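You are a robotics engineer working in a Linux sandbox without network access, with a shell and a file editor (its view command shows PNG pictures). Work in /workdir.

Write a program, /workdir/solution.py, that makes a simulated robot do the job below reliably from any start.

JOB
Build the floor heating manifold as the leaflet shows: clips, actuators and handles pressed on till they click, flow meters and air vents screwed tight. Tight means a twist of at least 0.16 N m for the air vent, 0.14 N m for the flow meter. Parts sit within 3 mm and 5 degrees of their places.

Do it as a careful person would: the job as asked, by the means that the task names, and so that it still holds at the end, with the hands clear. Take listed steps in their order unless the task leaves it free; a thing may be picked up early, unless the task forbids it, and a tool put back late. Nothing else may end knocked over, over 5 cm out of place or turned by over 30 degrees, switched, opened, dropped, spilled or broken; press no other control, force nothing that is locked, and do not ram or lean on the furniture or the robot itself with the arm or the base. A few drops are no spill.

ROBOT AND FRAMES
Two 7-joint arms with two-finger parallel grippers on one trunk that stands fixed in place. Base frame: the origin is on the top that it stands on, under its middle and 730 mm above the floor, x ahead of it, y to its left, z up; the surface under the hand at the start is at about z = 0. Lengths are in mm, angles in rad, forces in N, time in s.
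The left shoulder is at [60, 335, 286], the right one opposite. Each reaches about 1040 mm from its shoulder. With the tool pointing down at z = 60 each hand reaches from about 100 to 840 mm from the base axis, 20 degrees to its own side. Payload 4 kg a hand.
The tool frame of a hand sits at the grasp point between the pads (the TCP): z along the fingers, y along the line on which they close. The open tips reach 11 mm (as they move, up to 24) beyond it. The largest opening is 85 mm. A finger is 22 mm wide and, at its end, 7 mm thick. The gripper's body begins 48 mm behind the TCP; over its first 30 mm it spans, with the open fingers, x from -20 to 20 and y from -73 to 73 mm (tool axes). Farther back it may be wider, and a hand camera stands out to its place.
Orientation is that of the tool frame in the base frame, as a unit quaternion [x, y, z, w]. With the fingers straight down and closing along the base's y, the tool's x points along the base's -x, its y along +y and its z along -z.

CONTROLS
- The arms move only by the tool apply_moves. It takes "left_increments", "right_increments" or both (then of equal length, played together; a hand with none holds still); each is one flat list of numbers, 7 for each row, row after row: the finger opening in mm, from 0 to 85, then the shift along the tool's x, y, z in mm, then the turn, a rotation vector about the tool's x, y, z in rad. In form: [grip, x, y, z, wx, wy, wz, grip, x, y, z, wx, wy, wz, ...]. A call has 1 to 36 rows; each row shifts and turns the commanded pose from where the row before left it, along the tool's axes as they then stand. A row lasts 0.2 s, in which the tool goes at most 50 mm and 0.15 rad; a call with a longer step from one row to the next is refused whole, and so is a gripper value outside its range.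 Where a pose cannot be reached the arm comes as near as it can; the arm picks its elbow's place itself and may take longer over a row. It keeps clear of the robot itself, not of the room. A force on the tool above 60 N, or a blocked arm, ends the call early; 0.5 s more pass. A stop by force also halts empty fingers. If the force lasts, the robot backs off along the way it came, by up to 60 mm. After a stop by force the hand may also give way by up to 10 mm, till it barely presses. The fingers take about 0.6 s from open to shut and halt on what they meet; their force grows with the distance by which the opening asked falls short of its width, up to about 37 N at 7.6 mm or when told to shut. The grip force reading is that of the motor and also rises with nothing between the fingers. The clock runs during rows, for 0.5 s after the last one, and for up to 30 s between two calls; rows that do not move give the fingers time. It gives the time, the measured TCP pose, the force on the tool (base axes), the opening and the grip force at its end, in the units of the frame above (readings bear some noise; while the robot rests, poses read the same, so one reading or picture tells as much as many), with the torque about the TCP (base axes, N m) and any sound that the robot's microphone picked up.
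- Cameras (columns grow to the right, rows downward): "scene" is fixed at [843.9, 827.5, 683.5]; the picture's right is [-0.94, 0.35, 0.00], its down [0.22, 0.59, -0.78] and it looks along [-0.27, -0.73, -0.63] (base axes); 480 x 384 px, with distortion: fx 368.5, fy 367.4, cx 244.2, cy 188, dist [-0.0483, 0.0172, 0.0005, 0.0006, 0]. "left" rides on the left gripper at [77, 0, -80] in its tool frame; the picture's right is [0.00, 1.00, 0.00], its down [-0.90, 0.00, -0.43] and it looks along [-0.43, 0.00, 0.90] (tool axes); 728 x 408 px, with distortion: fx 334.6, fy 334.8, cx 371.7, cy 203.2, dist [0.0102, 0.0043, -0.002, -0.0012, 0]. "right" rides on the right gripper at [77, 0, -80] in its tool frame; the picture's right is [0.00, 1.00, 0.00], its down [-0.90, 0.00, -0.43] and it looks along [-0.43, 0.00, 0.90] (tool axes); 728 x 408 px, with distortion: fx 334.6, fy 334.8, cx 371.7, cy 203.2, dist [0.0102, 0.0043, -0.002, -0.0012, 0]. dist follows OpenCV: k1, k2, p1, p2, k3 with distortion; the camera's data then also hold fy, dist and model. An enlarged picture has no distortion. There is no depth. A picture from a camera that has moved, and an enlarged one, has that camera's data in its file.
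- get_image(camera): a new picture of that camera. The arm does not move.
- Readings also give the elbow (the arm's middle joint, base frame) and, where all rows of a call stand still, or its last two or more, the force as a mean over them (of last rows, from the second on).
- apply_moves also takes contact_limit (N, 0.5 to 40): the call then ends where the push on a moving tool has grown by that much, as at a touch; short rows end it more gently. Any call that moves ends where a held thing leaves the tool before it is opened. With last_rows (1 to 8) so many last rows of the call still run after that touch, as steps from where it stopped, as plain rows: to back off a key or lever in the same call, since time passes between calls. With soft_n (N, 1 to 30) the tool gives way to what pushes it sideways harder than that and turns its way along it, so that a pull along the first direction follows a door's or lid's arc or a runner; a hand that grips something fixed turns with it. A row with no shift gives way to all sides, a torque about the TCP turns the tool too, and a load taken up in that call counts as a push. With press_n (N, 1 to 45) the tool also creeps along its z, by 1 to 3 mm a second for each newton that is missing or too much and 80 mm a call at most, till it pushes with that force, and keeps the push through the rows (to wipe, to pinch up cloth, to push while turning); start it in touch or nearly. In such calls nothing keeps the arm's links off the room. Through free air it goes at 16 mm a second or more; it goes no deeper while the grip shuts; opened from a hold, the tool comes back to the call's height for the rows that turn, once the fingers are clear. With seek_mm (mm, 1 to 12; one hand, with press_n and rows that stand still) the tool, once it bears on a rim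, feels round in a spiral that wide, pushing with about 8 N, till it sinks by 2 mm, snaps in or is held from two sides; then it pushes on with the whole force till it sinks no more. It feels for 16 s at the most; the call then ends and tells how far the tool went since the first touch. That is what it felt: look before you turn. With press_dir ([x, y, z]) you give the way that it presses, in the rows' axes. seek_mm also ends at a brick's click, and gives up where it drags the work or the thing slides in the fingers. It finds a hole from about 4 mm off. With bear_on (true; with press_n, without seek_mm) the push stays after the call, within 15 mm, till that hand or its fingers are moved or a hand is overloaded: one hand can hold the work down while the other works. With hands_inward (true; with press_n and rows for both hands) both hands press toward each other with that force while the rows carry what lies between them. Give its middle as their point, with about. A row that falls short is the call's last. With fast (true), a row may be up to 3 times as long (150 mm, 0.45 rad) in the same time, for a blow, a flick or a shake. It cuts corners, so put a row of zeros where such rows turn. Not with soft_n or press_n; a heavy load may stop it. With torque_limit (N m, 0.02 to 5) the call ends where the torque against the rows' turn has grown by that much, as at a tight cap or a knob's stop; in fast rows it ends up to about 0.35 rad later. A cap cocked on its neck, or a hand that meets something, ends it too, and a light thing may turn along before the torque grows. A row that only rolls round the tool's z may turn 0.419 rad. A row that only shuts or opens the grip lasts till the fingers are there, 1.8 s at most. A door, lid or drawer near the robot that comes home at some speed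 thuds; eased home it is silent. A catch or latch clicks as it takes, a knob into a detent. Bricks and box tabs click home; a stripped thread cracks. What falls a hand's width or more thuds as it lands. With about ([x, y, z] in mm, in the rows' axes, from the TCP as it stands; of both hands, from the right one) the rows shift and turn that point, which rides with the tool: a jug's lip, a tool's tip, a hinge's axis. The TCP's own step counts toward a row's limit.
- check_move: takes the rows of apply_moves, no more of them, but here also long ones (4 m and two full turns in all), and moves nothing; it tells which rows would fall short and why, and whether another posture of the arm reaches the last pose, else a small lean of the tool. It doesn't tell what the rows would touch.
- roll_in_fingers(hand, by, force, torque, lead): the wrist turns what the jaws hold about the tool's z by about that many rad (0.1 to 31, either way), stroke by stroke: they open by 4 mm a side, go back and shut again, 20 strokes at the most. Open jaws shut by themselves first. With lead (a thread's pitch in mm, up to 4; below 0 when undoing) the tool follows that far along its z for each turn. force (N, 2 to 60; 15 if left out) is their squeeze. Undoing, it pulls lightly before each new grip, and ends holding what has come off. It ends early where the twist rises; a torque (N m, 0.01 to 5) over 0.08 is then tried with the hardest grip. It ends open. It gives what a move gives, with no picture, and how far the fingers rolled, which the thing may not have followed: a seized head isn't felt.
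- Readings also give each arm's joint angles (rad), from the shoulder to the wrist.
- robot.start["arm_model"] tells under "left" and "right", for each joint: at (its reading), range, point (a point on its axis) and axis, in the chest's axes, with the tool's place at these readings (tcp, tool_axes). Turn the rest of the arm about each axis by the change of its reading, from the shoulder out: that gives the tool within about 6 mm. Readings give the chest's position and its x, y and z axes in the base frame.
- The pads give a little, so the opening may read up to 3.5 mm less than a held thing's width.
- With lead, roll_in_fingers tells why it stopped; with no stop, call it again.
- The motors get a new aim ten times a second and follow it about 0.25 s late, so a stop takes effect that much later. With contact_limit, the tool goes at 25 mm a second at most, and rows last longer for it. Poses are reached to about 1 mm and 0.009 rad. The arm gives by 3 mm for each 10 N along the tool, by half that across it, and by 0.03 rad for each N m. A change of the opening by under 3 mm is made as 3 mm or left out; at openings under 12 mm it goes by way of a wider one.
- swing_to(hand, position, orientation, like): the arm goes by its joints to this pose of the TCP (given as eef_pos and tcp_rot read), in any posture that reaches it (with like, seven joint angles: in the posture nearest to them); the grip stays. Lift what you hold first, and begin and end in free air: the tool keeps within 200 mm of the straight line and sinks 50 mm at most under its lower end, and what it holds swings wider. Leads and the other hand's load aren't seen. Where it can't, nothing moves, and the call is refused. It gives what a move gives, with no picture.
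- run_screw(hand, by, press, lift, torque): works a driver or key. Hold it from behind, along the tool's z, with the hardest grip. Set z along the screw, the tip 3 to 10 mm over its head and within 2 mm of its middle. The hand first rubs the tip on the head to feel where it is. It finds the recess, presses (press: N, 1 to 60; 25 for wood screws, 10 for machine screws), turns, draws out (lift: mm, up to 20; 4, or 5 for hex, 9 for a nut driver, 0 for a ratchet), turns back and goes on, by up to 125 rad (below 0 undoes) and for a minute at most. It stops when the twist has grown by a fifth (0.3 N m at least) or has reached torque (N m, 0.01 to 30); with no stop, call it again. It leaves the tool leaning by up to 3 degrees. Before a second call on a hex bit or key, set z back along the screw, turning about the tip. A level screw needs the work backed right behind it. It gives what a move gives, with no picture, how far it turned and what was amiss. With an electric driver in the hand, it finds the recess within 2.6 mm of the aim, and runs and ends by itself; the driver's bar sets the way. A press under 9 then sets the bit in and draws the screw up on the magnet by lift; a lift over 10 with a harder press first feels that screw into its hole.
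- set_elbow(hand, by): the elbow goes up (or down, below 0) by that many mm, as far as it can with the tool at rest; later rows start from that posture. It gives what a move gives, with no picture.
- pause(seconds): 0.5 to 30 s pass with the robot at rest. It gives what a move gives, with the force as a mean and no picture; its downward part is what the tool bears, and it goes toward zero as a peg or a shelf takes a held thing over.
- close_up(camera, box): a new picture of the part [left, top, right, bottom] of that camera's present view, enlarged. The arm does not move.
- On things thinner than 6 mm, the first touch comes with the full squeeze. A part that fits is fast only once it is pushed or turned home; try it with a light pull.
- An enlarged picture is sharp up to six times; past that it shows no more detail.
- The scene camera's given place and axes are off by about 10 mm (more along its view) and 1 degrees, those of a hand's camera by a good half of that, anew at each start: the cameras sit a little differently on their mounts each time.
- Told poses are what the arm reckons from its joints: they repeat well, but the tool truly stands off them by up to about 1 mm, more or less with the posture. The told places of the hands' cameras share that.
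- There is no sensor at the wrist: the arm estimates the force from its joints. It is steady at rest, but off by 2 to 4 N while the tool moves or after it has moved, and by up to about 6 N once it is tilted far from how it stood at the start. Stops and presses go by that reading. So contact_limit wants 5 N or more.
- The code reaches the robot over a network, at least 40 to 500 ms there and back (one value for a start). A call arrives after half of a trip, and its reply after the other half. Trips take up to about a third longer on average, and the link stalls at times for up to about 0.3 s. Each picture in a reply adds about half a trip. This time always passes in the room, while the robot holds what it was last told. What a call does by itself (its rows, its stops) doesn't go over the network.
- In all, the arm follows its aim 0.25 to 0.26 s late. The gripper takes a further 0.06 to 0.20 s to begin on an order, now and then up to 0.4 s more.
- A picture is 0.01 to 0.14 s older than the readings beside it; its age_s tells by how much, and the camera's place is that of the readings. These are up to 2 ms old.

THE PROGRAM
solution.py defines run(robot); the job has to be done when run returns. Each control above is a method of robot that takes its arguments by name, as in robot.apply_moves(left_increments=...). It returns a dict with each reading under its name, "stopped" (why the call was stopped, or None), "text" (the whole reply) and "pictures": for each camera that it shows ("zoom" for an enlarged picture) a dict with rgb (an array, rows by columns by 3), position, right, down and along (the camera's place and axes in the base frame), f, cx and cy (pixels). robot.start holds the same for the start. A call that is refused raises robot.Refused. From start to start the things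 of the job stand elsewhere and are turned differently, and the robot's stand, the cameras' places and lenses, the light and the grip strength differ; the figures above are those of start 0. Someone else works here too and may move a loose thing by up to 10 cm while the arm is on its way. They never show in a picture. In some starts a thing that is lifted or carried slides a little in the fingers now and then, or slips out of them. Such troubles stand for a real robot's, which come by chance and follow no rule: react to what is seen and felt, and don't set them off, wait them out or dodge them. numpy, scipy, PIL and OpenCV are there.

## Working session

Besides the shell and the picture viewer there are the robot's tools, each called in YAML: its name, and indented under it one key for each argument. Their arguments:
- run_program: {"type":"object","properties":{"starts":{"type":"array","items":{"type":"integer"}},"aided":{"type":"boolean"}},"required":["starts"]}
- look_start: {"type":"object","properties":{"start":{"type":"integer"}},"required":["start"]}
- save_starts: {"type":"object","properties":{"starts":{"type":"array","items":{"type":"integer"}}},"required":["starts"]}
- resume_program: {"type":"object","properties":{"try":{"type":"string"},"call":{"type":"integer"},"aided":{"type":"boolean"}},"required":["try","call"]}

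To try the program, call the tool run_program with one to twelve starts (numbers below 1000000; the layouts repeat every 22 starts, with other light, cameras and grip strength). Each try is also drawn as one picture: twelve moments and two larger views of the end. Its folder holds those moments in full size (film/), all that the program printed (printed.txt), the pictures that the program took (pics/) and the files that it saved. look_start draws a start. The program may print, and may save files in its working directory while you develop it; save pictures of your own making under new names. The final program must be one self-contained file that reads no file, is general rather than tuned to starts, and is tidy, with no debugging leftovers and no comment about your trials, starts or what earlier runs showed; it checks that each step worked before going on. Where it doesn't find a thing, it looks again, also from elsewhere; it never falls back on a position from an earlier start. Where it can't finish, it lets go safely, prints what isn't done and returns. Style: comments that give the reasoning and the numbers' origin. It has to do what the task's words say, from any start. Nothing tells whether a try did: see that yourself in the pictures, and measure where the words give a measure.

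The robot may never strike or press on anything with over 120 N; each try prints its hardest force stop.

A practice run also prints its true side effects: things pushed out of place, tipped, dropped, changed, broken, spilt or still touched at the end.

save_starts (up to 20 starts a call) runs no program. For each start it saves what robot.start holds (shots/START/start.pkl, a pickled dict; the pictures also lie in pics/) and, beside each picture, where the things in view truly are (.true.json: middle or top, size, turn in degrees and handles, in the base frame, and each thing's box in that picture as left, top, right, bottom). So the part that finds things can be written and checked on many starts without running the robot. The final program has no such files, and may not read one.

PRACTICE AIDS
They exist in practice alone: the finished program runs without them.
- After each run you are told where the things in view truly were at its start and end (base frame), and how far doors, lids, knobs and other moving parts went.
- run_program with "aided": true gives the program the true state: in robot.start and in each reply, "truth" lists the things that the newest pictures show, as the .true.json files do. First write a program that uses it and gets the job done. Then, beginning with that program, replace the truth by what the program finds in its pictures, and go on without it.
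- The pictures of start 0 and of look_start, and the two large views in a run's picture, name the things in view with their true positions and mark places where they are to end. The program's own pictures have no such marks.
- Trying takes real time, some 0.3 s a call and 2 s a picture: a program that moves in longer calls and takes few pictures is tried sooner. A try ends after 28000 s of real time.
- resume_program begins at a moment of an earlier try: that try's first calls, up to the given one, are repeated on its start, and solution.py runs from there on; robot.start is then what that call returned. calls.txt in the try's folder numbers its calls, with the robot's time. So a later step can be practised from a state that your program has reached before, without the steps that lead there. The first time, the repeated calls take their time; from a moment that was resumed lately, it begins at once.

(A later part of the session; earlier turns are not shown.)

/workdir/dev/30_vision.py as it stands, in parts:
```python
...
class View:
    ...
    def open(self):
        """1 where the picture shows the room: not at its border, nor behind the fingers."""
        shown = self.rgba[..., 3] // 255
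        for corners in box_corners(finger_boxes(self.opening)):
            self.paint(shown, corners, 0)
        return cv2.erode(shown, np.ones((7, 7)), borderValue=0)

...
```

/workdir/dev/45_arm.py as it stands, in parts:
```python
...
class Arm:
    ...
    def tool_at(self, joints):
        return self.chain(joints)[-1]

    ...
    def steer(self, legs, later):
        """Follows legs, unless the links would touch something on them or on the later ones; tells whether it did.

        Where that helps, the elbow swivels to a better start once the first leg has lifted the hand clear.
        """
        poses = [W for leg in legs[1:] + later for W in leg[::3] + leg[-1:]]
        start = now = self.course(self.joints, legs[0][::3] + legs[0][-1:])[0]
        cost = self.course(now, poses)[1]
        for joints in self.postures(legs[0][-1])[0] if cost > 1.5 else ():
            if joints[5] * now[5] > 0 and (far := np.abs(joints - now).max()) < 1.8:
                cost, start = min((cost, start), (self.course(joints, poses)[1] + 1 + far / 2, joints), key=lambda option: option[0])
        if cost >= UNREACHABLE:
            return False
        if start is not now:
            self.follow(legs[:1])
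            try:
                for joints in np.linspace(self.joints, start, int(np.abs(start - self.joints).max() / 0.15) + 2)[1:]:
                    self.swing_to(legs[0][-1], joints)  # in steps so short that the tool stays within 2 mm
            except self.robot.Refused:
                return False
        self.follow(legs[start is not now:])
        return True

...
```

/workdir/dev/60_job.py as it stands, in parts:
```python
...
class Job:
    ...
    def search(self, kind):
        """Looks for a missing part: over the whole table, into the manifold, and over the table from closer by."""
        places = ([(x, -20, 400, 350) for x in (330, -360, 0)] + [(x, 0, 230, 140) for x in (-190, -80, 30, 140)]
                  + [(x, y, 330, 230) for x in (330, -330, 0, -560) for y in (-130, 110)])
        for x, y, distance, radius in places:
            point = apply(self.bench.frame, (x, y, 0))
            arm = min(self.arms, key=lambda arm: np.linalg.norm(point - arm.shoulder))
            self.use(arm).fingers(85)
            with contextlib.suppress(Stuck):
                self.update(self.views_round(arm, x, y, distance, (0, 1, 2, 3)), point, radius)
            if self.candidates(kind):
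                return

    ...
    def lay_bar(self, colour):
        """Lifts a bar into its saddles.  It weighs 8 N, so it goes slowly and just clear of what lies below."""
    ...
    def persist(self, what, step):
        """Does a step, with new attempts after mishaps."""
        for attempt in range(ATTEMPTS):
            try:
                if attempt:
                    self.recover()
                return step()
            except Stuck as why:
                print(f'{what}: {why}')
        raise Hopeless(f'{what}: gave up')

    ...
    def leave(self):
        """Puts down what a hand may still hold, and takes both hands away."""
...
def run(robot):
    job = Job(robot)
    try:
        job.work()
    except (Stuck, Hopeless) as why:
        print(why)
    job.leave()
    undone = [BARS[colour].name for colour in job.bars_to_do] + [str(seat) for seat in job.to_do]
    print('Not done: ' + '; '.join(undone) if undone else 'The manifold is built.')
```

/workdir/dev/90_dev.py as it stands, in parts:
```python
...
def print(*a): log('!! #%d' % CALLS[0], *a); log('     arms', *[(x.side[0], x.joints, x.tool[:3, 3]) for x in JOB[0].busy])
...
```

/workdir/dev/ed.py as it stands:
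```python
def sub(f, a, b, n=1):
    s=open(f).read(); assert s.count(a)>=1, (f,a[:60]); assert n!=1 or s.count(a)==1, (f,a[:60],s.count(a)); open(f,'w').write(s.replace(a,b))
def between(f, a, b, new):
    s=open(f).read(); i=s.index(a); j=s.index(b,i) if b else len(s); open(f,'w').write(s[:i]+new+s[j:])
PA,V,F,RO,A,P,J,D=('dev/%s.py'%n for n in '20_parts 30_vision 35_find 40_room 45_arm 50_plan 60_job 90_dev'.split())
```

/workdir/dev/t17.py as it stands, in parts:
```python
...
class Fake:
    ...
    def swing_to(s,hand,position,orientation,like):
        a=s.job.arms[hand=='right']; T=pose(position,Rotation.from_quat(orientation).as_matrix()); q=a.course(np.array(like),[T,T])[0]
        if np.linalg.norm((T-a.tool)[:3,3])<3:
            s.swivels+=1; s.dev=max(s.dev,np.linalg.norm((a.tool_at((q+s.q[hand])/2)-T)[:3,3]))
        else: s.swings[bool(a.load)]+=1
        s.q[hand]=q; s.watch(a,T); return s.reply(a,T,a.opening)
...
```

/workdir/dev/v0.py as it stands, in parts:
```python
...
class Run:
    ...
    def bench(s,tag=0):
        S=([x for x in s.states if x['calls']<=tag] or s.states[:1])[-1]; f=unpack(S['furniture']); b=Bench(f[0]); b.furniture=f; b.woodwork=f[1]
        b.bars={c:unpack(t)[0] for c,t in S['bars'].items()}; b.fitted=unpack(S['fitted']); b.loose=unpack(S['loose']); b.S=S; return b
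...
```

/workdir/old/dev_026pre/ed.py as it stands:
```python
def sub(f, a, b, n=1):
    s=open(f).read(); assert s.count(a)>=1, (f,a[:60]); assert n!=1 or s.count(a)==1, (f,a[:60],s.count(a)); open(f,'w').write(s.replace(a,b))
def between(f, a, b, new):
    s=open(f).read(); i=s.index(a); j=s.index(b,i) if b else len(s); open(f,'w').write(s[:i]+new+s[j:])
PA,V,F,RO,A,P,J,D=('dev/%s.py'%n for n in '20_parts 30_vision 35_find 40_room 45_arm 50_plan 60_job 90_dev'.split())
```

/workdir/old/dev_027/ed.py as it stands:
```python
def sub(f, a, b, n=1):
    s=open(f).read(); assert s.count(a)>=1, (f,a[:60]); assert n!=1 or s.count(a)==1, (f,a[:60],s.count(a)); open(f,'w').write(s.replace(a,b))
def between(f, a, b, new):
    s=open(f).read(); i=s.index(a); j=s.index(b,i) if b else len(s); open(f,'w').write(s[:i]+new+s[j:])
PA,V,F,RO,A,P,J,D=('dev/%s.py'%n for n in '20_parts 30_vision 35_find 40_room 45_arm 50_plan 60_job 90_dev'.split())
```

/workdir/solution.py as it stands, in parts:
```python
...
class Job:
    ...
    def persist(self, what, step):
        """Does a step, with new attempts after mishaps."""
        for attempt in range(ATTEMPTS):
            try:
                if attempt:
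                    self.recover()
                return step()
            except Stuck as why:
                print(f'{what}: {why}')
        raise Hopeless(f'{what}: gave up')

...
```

```bash
cd /workdir && sed -i 's|.max() / 0.15) + 2)\[1:\]:|.max() / 0.11) + 2)[1:]:|' dev/45_arm.py && grep -n "0.11) + 2" dev/45_arm.py; sed -n 1,40p runs/031_start30/log.txt | cut -c1-220 | grep -v "^  [a-z]* [a-z]*\[" | head -32; cat build.py
```

```text
182:                for joints in np.linspace(self.joints, start, int(np.abs(start - self.joints).max() / 0.11) + 2)[1:]:
   #34 find_bar flow bar[ -28.3 -127.8   52.1] t0 q0.51 [0.  0.  0.1]
   #34 find_bar return bar[ -28.3 -194.    52.1] t0 q0.46 [0.  0.  0.3]
survey [453.8  17.7   0. ] 90.3 ['flow bar[ -28.3 -127.8   52.1] t0 q0.51', 'return bar[ -28.3 -194.    52.1] t0 q0.46', 'leaflet[-29.4 226.1 132. ] t0 q0.00'] 
  #49 update [-193.1    0. ] actuator[-232.5   48.7   34. ] t89 q0.68; actuator[-259.6  -14.    34. ] t90 q0.67
  #55 update [-232.5   48.7] actuator[-232.3   48.7   34. ] t90 q0.71; actuator[-259.3  -14.    34. ] t90 q0.64
  take r actuator[-232.3   48.7   34. ] t90 q0.71 w38/54 c0.5 lean -29 z 49.9
   #59 see actuator q0.77 [ 0.5 -0.5  0.2] [ 0.  -0.1  0.3]
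   #62 apply r {} [-230.8   40.6   50.9] F [ 2.6  0.6 -0.4] Mz 0.14 w 37.2 
   low_way 53 top 82 [[-232, 49], [-232, 0], [-235, 0], [-293, 27], [-341, 60]]
   #64 hand actuator q0.59 [ 0.  -0.2  0.4] [0.1 0.8 0.2]
   #66 apply r {'contact_limit': 5} [-331.9   59.4   50.9] F [0.6 0.2 0.3] Mz 0.06 w 37.2 STOP
  #75 update [-259.3  -14. ] actuator[-259.   -14.1   34. ] t90 q0.72; actuator[-323.   -23.2   34. ] t90 q0.70; clip[-265.2 -113.    29. ] t0 q0.70; actuator[-339.8   59.4   34. ] t90 q0.65
  take r actuator[-259.   -14.1   34. ] t90 q0.72 w38/48 c2.2 lean 40 z 51.1
   #78 see actuator q0.80 [-0.1 -0.3  0.4] [0. 0. 0.]
   #80 apply r {} [-253.   -29.6   52.7] F [ 0.3 -2.3 -0.7] Mz -0.05 w 37.2 
   low_way 102 top 101 [[-259, -14], [-227, -46], [-227, -46], [-287, -37], [-399, -4]]
   #82 hand actuator q0.60 [0.2 0.  0.7] [-0.1  3.5  0.1]
   #84 apply r {'contact_limit': 5} [-413.1  -13.5   56.5] F [ 1.  -0.3  0. ] Mz 0.27 w 37.2 STOP
== #86 bar red (cpu 76, pics 32, 531 s, sim 223)
  take r flow bar[ -28.3 -127.8   52.1] t0 q0.51 w30/52 c2.2 lean 0 z 72.0
   #89 see flow bar q0.54 [-0.9 -0.3  0.1] [ 0.1  0.  -0.4]
   #91 apply r {} [ -27.8 -128.1   72.6] F [-1.4  1.1 -1.2] Mz 0.14 w 30.0 
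   #93 apply r {'contact_limit': 15} [-27.3  -6.2 113.5] F [ 0.   0.9 -0.5] Mz 0.26 w 0.0 stopped in row 24 (right hand): the held thing left the tool; the commanded pose is now the measured one
!! #93 flow bar: the flow bar slipped out of the fingers
     arms ('r', array([ 0.9,  0.7,  0.4,  1.6, -0.3,  0.9, -2. ]), array([460.2,  -9.6, 113.5]))
== #94 bar red (cpu 78, pics 33, 582 s, sim 245)
   #104 find_bar flow bar[-28.7  -1.8  35.3] t87 q0.40 [-87.4  -0.1  -1. ]
!! #104 flow bar: there is no way to take the flow bar
     arms ('r', array([ 0.5,  0.8,  0.3,  0.9, -0.3,  1.6, -1.3]), array([551.7, -79.1, 245.5]))
== #105 bar red (cpu 81, pics 37, 630 s, sim 270)
   #113 find_bar flow bar[-28.7  -2.   36.2] t88 q0.42 [-88.3  -0.2  -1.1]
!! #113 flow bar: there is no way to take the flow bar
"""build.py [final] | [RUN CALL] [extra.py]"""
import sys,glob,ast
a=sys.argv[1:]
parts=[open(f).read().strip('\n') for f in sorted(glob.glob('dev/[0-8][0-9]_*.py'))]
s=parts[0]+'\n\n'+'\n\n\n'.join(parts[1:])+'\n'
if a[:1]!=['final']:
    s+='\n\n'+open('dev/90_dev.py').read()
    for x in a:
        if x.endswith('.py'): s+=open(x).read()
    if a and not a[0].endswith('.py'):
        S=[l for l in open(f'runs/{a[0]}/states.txt') if f"'calls': {a[1]}," in l][-1]
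        s+='RESUME = '+S
open('solution.py','w').write(s); compile(s,'s','exec'); print(len(s.split('\n')),'lines')
```

```bash
cd /workdir && cat > dev/e7.py <<'EOF'
def EXTRA(j):
    j.bench.bars['red'].checked=False
    try: j.persist('bar', lambda: j.lay_bar('red'))
    except Hopeless as e: print(e)
    j.leave()
CAP=15*60
EOF
python3 build.py 031_start30 94 dev/e7.py
```

```text
2395 lines
```

resume_program:
  try: "031_start30"
  call: 94
  aided: true

```text
start 30: the program ran to its end; ended at 370 s after 55 calls; force stops 0; side effects: none; picture: runs/035_start30/film.png
truly, at the start (base frame, mm): flow bar middle [582.0, -10.0, 52.0], turned 90.0 degrees; dial thermometer middle [642.0, 333.0, 36.0], turned 90.0 degrees; return bar middle [648.0, -10.0, 52.0], turned 90.0 degrees; dial thermometer middle [642.0, 263.0, 36.0], turned 90.0 degrees; saddle clip middle [568.0, -247.0, 29.0], turned 90.0 degrees; saddle clip middle [581.0, -331.0, 24.0], turned -169.0 degrees; saddle clip middle [648.0, -368.0, 24.0], turned -117.0 degrees; saddle clip middle [530.0, -423.0, 24.0], turned -136.0 degrees; flow meter middle [256.0, 369.0, 11.0], turned 161.0 degrees; flow meter middle [657.0, 463.0, 11.0], turned -94.0 degrees; flow meter middle [381.0, 257.0, 26.0], turned 60.0 degrees; flow meter middle [574.0, 372.0, 26.0], turned -149.0 degrees; air vent middle [549.0, 282.0, 30.0], turned -14.0 degrees; air vent middle [513.0, 382.0, 30.0], turned -123.0 degrees; loop actuator middle [469.0, -241.0, 34.0], turned -63.0 degrees; loop actuator middle [479.0, -305.0, 34.0], turned -157.0 degrees
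truly, at the end (base frame, mm): flow bar middle [406.0, -10.0, 63.0], turned 90.0 degrees; dial thermometer middle [642.0, 333.0, 36.0], turned 90.0 degrees; return bar middle [648.0, -10.0, 52.0], turned 90.0 degrees; dial thermometer middle [642.0, 263.0, 36.0], turned 90.0 degrees; saddle clip middle [568.0, -247.0, 29.0], turned 90.0 degrees; saddle clip middle [581.0, -331.0, 24.0], turned -170.0 degrees; saddle clip middle [648.0, -368.0, 24.0], turned -122.0 degrees; saddle clip middle [530.0, -423.0, 24.0], turned -136.0 degrees; flow meter middle [256.0, 369.0, 11.0], turned 161.0 degrees; flow meter middle [657.0, 463.0, 11.0], turned -94.0 degrees; flow meter middle [381.0, 257.0, 26.0], turned 60.0 degrees; flow meter middle [574.0, 372.0, 26.0], turned -149.0 degrees; air vent middle [549.0, 282.0, 30.0], turned -14.0 degrees; air vent middle [513.0, 382.0, 30.0], turned -123.0 degrees; loop actuator middle [455.0, -381.0, 40.0], turned -37.0 degrees; loop actuator middle [479.0, -305.0, 34.0], turned -157.0 degrees
```

```bash
cd /workdir; d=$(ls -d runs/035*); echo $d; cut -c1-260 $d/log.txt
```

```text
runs/035_start30
== #96 bar red (cpu 1, pics 0, 372 s, sim 0)
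   #106 find_bar flow bar[-28.7  -2.   35.9] t88 q0.40 [-88.4  -0.2  -1.2]
  take r flow bar[-28.7  -2.   35.9] t88 q0.40 w60/80 c8.3 lean -1 z 45.8
   #109 see flow bar q0.42 [ 0.5 -0.1 -0.1] [0.  0.  0.1]
   #111 apply r {} [-25.2  -6.4  46.9] F [-0.5 -0.7 -2. ] Mz 0.35 w 60.0 
   #113 apply r {'contact_limit': 15} [-25.   38.3 102.9] F [ 0.9  0.  -6.3] Mz -0.02 w 60.0 
   #115 hand flow bar q0.47 [0.5 0.5 0.1] [ 0.  -0.6 -0. ]
   #117 apply r {'contact_limit': 8} [-24.7  38.1  74.1] F [-1.9  0.5 -5.5] Mz 0.07 w 60.0 STOP
!! #120 bar: a move fell short
     arms ('r', array([ 0.4,  1.3, -0.4,  0.5, -0.1,  2.1, -2.2]), array([467.5,  -7.6, 120.7]))
== #121 bar red (cpu 7, pics 6, 471 s, sim 300)
   #122 swing r  [ 0.4  1.3 -0.4  0.5 -0.1  2.1 -2.2] [ 0.4  0.4 -0.6  1.5  0.2  1.3  2.1] [378.5 -10.7 260.2]
   #132 find_bar flow bar[-28.5  49.   69.6] t44 q0.41 [-44.6  -0.1  -0.4]
  take r flow bar[-28.5  49.   69.6] t44 q0.41 w30/82 c4.1 lean 18 z 66.0
   #135 see flow bar q0.48 [-0.1  0.3  0. ] [-0. -0.  0.]
   #137 apply r {} [-27.1  50.4  67.5] F [-4.2  1.8  1.3] Mz 0.03 w 29.5 
   #139 apply r {'contact_limit': 15} [-27.6  47.   93. ] F [-0.6 -0.4 -6.8] Mz 0.05 w 29.5 
   #141 hand flow bar q0.48 [ 0.7 -0.2 -0.9] [-0.  -0.1  0.1]
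   #143 apply r {'contact_limit': 8} [-27.3  47.6  61. ] F [-0.7 -0.4 -4.1] Mz 0.06 w 29.5 STOP
   #148 see flow bar q0.52 [ 0.5 -0.1  0.1] [-0.1  0.  -0.1]
== end #149 cpu 12 pics 13 {'get_image': 10, 'sim': 370, 'apply_moves': 184, 'close_up': 3, 'swing_to': 13} 258 MB
```

```bash
cd /workdir
grep -n "^!!" -B7 -A1 runs/031_start47/log.txt runs/031_start34/log.txt -h | cut -c1-230
export OMP_NUM_THREADS=1; (VERB=1 python3 dev/t17.py 027_start21 024_start12 > v/a.txt 2>&1 &  VERB=1 python3 dev/t17.py 024_start16 027_start27 > v/b.txt 2>&1; wait); cut -c1-260 v/a.txt | tail -20; cut -c1-260 v/b.txt | tail -20
```

```text
96-   #217 local bar [ 0.8 -0.1  0. ]
97-   #217 see clip q0.81 [-0.2 -0.1  0.3] [-0.1  0.   0.1]
98-== #217 fetch clip at 110 mm on the return bar (cpu 104, pics 63, 1253 s, sim 532)
99-  #224 update [-476.8  -70.8] clip[-476.3  -71.    14. ] t180 q0.72; actuator[-399.6  -99.7   40. ] t0 q0.75; actuator[-438.9   29.7   34. ] t90 q0.62
100-  take r clip[-476.3  -71.    14. ] t180 q0.72 w48/64 c1.6 lean -29 z 39.9
101-   #227 see clip q0.80 [-0.2 -0.3 -0.2] [-0.   0.1  0.3]
102-   #229 apply r {} [-484.1  -57.6   40.4] F [ 0.9 -0.5  1.5] Mz -0.11 w 0.0 
103:!! #230 clip at 110 mm on the return bar: the fingers missed the clip
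104-     arms ('r', array([-0.6,  0.7, -0.2,  2.2, -1.8,  0.3, -0.5]), array([ 511.5, -416.3,   40.3]))
--
57-   #158 apply r {} [-310.7 -146.5   42.9] F [-1.1  0.   0.8] Mz 0.34 w 48.3 
58-  put [-218.3 -140.    44.3] lean 50 tilt 0
59-   low_way 81 top 69 [[-326, -148], [-287, -113], [-287, -113], [-282, -114], [-199, -140]]
60-   #160 hand clip q0.59 [-7.4  0.1  9.6] [ 0.1 -3.2 -0. ]
61-   #162 apply r {'contact_limit': 5} [-223.2 -140.1   53.3] F [ 2.1  0.9 -1.4] Mz 0.41 w 48.3 
62-  take r clip[-200.2 -140.3   29. ] t0 q0.55 w48/64 c0.3 lean 0 z 43.0
63-   #166 see clip q0.03 [ 5.  -1.4  0. ] [-0.  -0.  -3.1]
64:!! #166 clip at 110 mm on the flow bar: the clip is not where it was
65-     arms ('r', array([-0.1,  0.9, -0.6,  1.4,  0.5,  1. ,  1. ]), array([ 594.2, -232.2,   87.7]))
--
89-  #208 update [-459.8 -118.8] clip[-459.8 -118.3   16.1] t89 q0.69; red handle[-384.  -109.9   23.5] t89 q0.76; actuator[-428.1  -48.7   34. ] t89 q0.61; clip[-468.3 -220.5    9. ] t89 q0.69
90-  take r clip[-459.8 -118.3   16.1] t89 q0.69 w48/64 c2.8 lean -44 z 37.1
91-   #212 see clip q0.88 [ 0.1 -0.2  0. ] [ 0. -0. -0.]
92-   #214 apply r {} [-473.2 -110.5   37.9] F [0.2 1.3 0.2] Mz -0.21 w 48.3 
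93-  put [-222.2 -140.    42.8] lean 49 tilt 0
94-   low_way 152 top 82 [[-460, -118], [-390, -88], [-390, -88], [-360, -93]]
95-   #216 apply r {} [-225.7 -126.9   62.4] F [ 2.   0.  -1.4] Mz 0.13 w 3.6 stopped in row 15 (right hand): the held thing left the tool; the commanded pose is now the measured one
96:!! #216 clip at -110 mm on the return bar: the clip slipped out of the fingers
97-     arms ('r', array([-0.7,  1.2, -0.8,  1.5, -0.1,  0.9,  1.9]), array([ 580.7, -257.7,   62.4]))
--
139-  take r clip[-199.9 -139.7   24. ] t90 q0.64 w48/64 c1.2 lean -35 z 44.4
140-   #303 see clip q0.80 [-0.6  0.2 -0.3] [-0.  0. -0.]
141-   #305 apply r {} [-187.6 -146.8   44.4] F [-0.1  0.2 -0.1] Mz 0.09 w 48.3 
142-  put [-217.6 -150.2   43.3] lean 55 tilt 0
143-   low_way 80 top 63 [[-201, -139], [-236, -105], [-236, -105], [-236, -105]]
144-   #307 hand clip q0.53 [-2.3 -0.1 -1.4] [ -0.  -16.8  -0.1]
145-   #308 apply r {'contact_limit': 8} [-219.1 -151.2   46.6] F [ 4.8  0.2 -2.6] Mz 0.53 w 48.3 STOP
146:!! #308 clip at 110 mm on the return bar: something is in the way of the clip
147-     arms ('r', array([-0.3,  1.7, -0.9,  0.3, -0.1,  2. ,  2.1]), array([ 605. , -251.1,   46.6]))
027_start21 rows 5156 loaded 1912 z pct [ 48.  69. 100. 127. 150.] over manifold 565 off mat 52 low ok 37 38 swings [0, 0] swivels 30 dev 4.2 leaflet/mast/spare [ 67.98 185.92   0.1 ] awk 1.7 128s
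024_start12 rows 4077 loaded 1659 z pct [ 49.  72. 101. 128. 150.] over manifold 560 off mat 28 low ok 33 33 swings [0, 0] swivels 16 dev 3.9 leaflet/mast/spare [ 83.41 167.02   0.11] awk 1.5 112s
024_start16 rows 4597 loaded 1728 z pct [ 46.  69. 101. 127. 150.] over manifold 552 off mat 34 low ok 34 34 swings [0, 0] swivels 13 dev 3.9 leaflet/mast/spare [ 96.82 191.98   0.11] awk 1.2 127s
027_start27 rows 5227 loaded 1962 z pct [ 44.  60.  97. 127. 150.] over manifold 556 off mat 24 low ok 41 41 swings [0, 0] swivels 9 dev 3.9 leaflet/mast/spare [ 70.43 181.56   0.11] awk 2.4 154s
```

```bash
cd /workdir && python3 - <<'EOF'
exec(open('dev/ed.py').read())
sub(J,"            except Stuck as why:\n                print(f'{what}: {why}')","            except (Stuck, self.robot.Refused) as why:\n                print(f'{what}: {why}')")
sub(J,'''        with contextlib.suppress(Stuck):
            if any(arm.load''','''        with contextlib.suppress(Stuck, self.robot.Refused):
            if any(arm.load''')
sub(J,"    except (Stuck, Hopeless) as why:\n        print(why)","    except Hopeless as why:\n        print(why)")
s=open('dev/t17.py').read()
s=s.replace("        else: s.swings[bool","            if VERB=='2': print('swivel',q,(q-s.q[hand]),(a.tool_at((q+s.q[hand])/2)-T)[:3,3],(a.tool_at(q)-T)[:3,3],(a.tool_at(s.q[hand])-T)[:3,3])\n        else: s.swings[bool")
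open('dev/t17.py','w').write(s)
EOF
OMP_NUM_THREADS=1 VERB=2 python3 dev/t17.py 031_start43 | cut -c1-220 | head -34
```

```text
swivel [-0.09  0.37 -0.76  1.64  0.27  1.24  2.42] [-0.07  0.01 -0.12  0.01  0.04  0.01 -0.06] [ 3.51 -1.79 -1.52] [-0. -0.  0.] [ 7.21 -3.67 -2.67]
swivel [-0.16  0.4  -0.87  1.64  0.32  1.25  2.37] [-0.07  0.03 -0.11  0.    0.05  0.01 -0.05] [-0.13  0.01 -0.27] [-0. -0.  0.] [-0. -0.  0.]
swivel [-0.22  0.43 -0.98  1.64  0.37  1.27  2.31] [-0.06  0.03 -0.11  0.    0.06  0.02 -0.06] [-0.17  0.01 -0.3 ] [-0. -0.  0.] [-0. -0.  0.]
swivel [-0.28  0.47 -1.1   1.64  0.44  1.3   2.25] [-0.06  0.04 -0.11  0.    0.06  0.03 -0.06] [-0.21  0.02 -0.33] [-0. -0.  0.] [-0. -0.  0.]
swivel [-0.32  0.52 -1.2   1.64  0.5   1.33  2.18] [-0.05  0.05 -0.11 -0.    0.06  0.03 -0.07] [-0.24  0.03 -0.33] [-0. -0.  0.] [-0. -0.  0.]
swivel [-0.35  0.58 -1.3   1.64  0.57  1.37  2.12] [-0.03  0.05 -0.1  -0.    0.07  0.04 -0.07] [-0.26  0.04 -0.3 ] [-0. -0.  0.] [-0. -0.  0.]
swivel [-0.38  0.63 -1.39  1.64  0.63  1.41  2.05] [-0.02  0.06 -0.09 -0.    0.06  0.04 -0.06] [-0.26  0.05 -0.25] [0. 0. 0.] [-0. -0.  0.]
swivel [ 0.9   0.57 -0.19  1.69  0.13  0.89  0.43] [-0.06  0.   -0.09  0.    0.06  0.   -0.05] [-0.09  0.13 -0.16] [-0.  0.  0.] [-0.  0. -0.]
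swivel [ 0.84  0.58 -0.27  1.69  0.19  0.89  0.38] [-0.06  0.01 -0.09  0.    0.06  0.01 -0.05] [-0.1   0.13 -0.17] [-0.  0.  0.] [-0.  0.  0.]
swivel [ 0.79  0.59 -0.36  1.69  0.25  0.9   0.32] [-0.06  0.01 -0.09 -0.    0.06  0.01 -0.05] [-0.11  0.13 -0.17] [-0.  0.  0.] [-0.  0.  0.]
swivel [ 0.73  0.61 -0.45  1.69  0.32  0.91  0.27] [-0.05  0.01 -0.09 -0.    0.06  0.01 -0.05] [-0.12  0.13 -0.18] [ 0. -0.  0.] [-0.  0.  0.]
swivel [ 0.79  0.75 -0.28  1.53 -0.23  0.68 -0.81] [-0.06  0.01 -0.1   0.    0.11 -0.02 -0.08] [-0.17  0.26 -0.36] [ 0. -0.  0.] [0. 0. 0.]
swivel [ 0.74  0.76 -0.38  1.53 -0.12  0.67 -0.9 ] [-0.06  0.01 -0.1  -0.    0.11 -0.01 -0.08] [-0.19  0.25 -0.35] [ 0. -0.  0.] [ 0. -0.  0.]
swivel [-1.27  1.25 -0.87  1.7   0.32  1.37  2.26] [ 0.04 -0.05  0.09  0.   -0.07 -0.03  0.08] [-0.21  0.26  0.02] [-0.  0.  0.] [ 0.  0. -0.]
swivel [-1.23  1.2  -0.78  1.7   0.25  1.34  2.35] [ 0.04 -0.05  0.09  0.   -0.07 -0.02  0.08] [-0.23  0.26  0.  ] [-0.  0.  0.] [-0.  0.  0.]
swivel [-1.18  1.16 -0.69  1.7   0.18  1.33  2.43] [ 0.05 -0.04  0.09  0.   -0.07 -0.02  0.08] [-0.24  0.25 -0.01] [-0.  0.  0.] [-0.  0.  0.]
swivel [-1.13  1.12 -0.59  1.7   0.1   1.32  2.51] [ 0.05 -0.04  0.1  -0.   -0.07 -0.01  0.08] [-0.25  0.24 -0.02] [-0.  0.  0.] [-0.  0.  0.]
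swivel [-1.07  1.09 -0.5   1.7   0.04  1.31  2.59] [ 0.06 -0.03  0.1  -0.   -0.07 -0.01  0.08] [-0.25  0.23 -0.03] [-0.  0.  0.] [-0.  0.  0.]
swivel [-1.01  1.07 -0.4   1.7  -0.03  1.31  2.67] [ 0.06 -0.02  0.1  -0.   -0.07 -0.    0.08] [-0.25  0.21 -0.04] [-0.  0.  0.] [-0.  0.  0.]
swivel [-0.95  1.05 -0.3   1.7  -0.1   1.32  2.75] [ 0.06 -0.02  0.1  -0.   -0.07  0.    0.08] [-0.24  0.19 -0.04] [ 0.  0. -0.] [-0.  0.  0.]
swivel [ 0.29  0.73 -0.09  2.11 -2.57  0.44 -0.16] [ 0.05 -0.    0.08  0.    0.08  0.03 -0.1 ] [ 0.11 -0.05 -0.1 ] [ 0. -0.  0.] [-0. -0. -0.]
swivel [ 0.35  0.73 -0.01  2.11 -2.49  0.47 -0.26] [ 0.06 -0.    0.08  0.    0.08  0.03 -0.1 ] [ 0.12 -0.06 -0.12] [ 0. -0.  0.] [ 0. -0.  0.]
swivel [ 0.42  0.73  0.08  2.11 -2.42  0.5  -0.36] [ 0.07  0.    0.09  0.    0.07  0.04 -0.1 ] [ 0.13 -0.07 -0.15] [ 0. -0.  0.] [ 0. -0.  0.]
swivel [ 0.49  0.74  0.18  2.11 -2.36  0.55 -0.45] [ 0.07  0.01  0.1  -0.    0.06  0.04 -0.09] [ 0.12 -0.08 -0.19] [ 0. -0.  0.] [ 0. -0.  0.]
swivel [ 0.56  0.75  0.28  2.11 -2.3   0.6  -0.54] [ 0.07  0.01  0.1  -0.    0.05  0.05 -0.09] [ 0.11 -0.09 -0.22] [ 0. -0.  0.] [ 0. -0.  0.]
swivel [ 0.63  0.76  0.38  2.11 -2.26  0.65 -0.62] [ 0.07  0.02  0.1  -0.    0.04  0.05 -0.08] [ 0.1  -0.1  -0.24] [0. 0. 0.] [ 0. -0.  0.]
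swivel [ 0.1   1.46 -0.09  0.44 -0.73  1.91  2.21] [-0.02  0.   -0.11 -0.    0.1  -0.02 -0.02] [-0.13 -0.02 -0.11] [-0. -0. -0.] [-0.02 -0.   -0.  ]
swivel [ 0.08  1.46 -0.2   0.44 -0.63  1.89  2.19] [-0.02  0.   -0.11  0.    0.1  -0.02 -0.02] [-0.13 -0.01 -0.11] [-0. -0. -0.] [-0. -0. -0.]
swivel [ 0.06  1.47 -0.31  0.44 -0.53  1.87  2.17] [-0.02  0.01 -0.11  0.    0.1  -0.01 -0.02] [-0.14 -0.   -0.1 ] [-0. -0. -0.] [-0. -0. -0.]
swivel [ 0.04  1.47 -0.42  0.44 -0.44  1.86  2.14] [-0.02  0.01 -0.11 -0.    0.1  -0.01 -0.03] [-0.15  0.01 -0.1 ] [-0. -0. -0.] [-0. -0. -0.]
swivel [ 0.02  1.48 -0.52  0.44 -0.34  1.85  2.11] [-0.02  0.01 -0.11 -0.    0.1  -0.01 -0.03] [-0.16  0.02 -0.09] [ 0. -0.  0.] [-0. -0. -0.]
missing clip at 110 mm on the return bar
031_start43 rows 1510 loaded 553 z pct [ 41.  67.  89. 105. 121.] over manifold 159 off mat 19 low ok 9 9 swings [0, 0] swivels 31 dev 4.2 leaflet/mast/spare [ 80.47 184.57   0.12] awk 1.3 35s
```

```bash
cd /workdir && sed -i 's|.max() / 0.11) + 2)\[1:\]:|.max() / 0.22) + 2)[1:]:|' dev/45_arm.py && python3 - <<'EOF'
exec(open('dev/ed.py').read())
sub(J,'''                return step()
''','''                step()
                print(f'{what}: done')
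                return
''')
EOF
cat dev/00_head.py | head -5; python3 build.py final && python3 -m pyflakes solution.py 2>&1 | head; grep -n -i "trial\b\|start [0-9]\|debug\|earlier run\|truth\|open(\|pickle\|TODO" solution.py | cut -c1-160; awk 'length>160' solution.py | wc -l; head -24 solution.py
```

```text
import contextlib
import copy
import dataclasses
import functools
import itertools
2264 lines
python3.13: No module named pyflakes
419:    def open(self):
803:    # Most parts lie on a side, so most trial poses do; the others lean any way.  The best of them
2117:        shares = [fit(trial, [view], (2, 1.5, 1, 0.7, 0.5, 0.5), np.array([1.5, 1.5, 0.2, 0.001, 0.001, 0.002]), others) for trial in trials]
0
import contextlib
import copy
import dataclasses
import functools
import itertools

import cv2
import numpy as np
from scipy.spatial import ConvexHull, cKDTree
from scipy.spatial.transform import Rotation

# ---------------------------------------------------------------------------------------------
# Frames and solids.  Lengths are in mm, poses are 4 x 4 matrices.
# ---------------------------------------------------------------------------------------------

X, Y, Z = np.eye(3)


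def unit(v):
    v = np.asarray(v, float)
    return v / np.linalg.norm(v, axis=-1, keepdims=True)


def wrap(angle):
```

```bash
cd /workdir && python3 - <<'EOF'
import ast,re,collections
s=open('solution.py').read(); t=ast.parse(s)
uses=collections.Counter()
for n in ast.walk(t):
    if isinstance(n,ast.Name) and isinstance(n.ctx,ast.Load): uses[n.id]+=1
    if isinstance(n,ast.Attribute) and isinstance(n.ctx,ast.Load): uses[n.attr]+=1
defs=set()
for n in ast.walk(t):
    if isinstance(n,(ast.FunctionDef,ast.ClassDef)): defs.add(n.name)
    if isinstance(n,ast.alias): defs.add((n.asname or n.name).split('.')[0])
    if isinstance(n,ast.Name) and isinstance(n.ctx,ast.Store): defs.add(n.id)
    if isinstance(n,ast.Attribute) and isinstance(n.ctx,ast.Store): defs.add(n.attr)
print('unused',[d for d in defs if not uses[d]])
for f in ast.walk(t):
    if isinstance(f,ast.FunctionDef):
        loads={n.id for n in ast.walk(f) if isinstance(n,ast.Name) and isinstance(n.ctx,ast.Load)}
        st={n.id for n in ast.walk(f) if isinstance(n,ast.Name) and isinstance(n.ctx,ast.Store)}|{a.arg for a in f.args.args}
        u=st-loads-{'_','self'}
        if u: print(f.name,u)
import builtins
known=defs|set(dir(builtins))|{a.arg for n in ast.walk(t) if isinstance(n,ast.arguments) for a in n.args+n.kwonlyargs+[x for x in (n.vararg,n.kwarg) if x]}|{n.name for n in ast.walk(t) if isinstance(n,ast.ExceptHandler)}
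print('undefined',{n.id for n in ast.walk(t) if isinstance(n,ast.Name)}-known)
EOF
```

```text
unused ['_', '__str__', '__init__', 'cKDTree', 'run']
undefined set()
```

```bash
cd /workdir && python3 - <<'EOF'
s=open('dev/00_head.py').read().replace("ConvexHull, cKDTree","ConvexHull")
s='''"""Builds the floor heating manifold in the leaflet's order.

The hands' cameras are calibrated on the base plate, and every part is found by fitting its shape to
the pictures.  The bars go into their saddles first.  Then each loose part is stood upright, taken
from above, and pressed on till it clicks or screwed on till it is tight; a picture confirms it.
After a mishap the hand puts down what it holds, looks again, and repeats the step.
"""

'''+s
open('dev/00_head.py','w').write(s)
EOF
grep -l cKDTree dev/[0-9]*.py; python3 build.py final && OMP_NUM_THREADS=1 python3 dev/t17.py 031_start43 | tail -1 | cut -c1-200; rm -rf old/dev_036; mkdir -p old/dev_036; cp dev/[0-9]*.py old/dev_036/; cp solution.py old/final_036.py
```

```text
2272 lines
031_start43 rows 1510 loaded 553 z pct [ 41.  67.  89. 105. 121.] over manifold 159 off mat 19 low ok 9 9 swings [0, 0] swivels 17 dev 4.2 leaflet/mast/spare [ 80.47 184.57   0.12] awk 1.3 37s
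```

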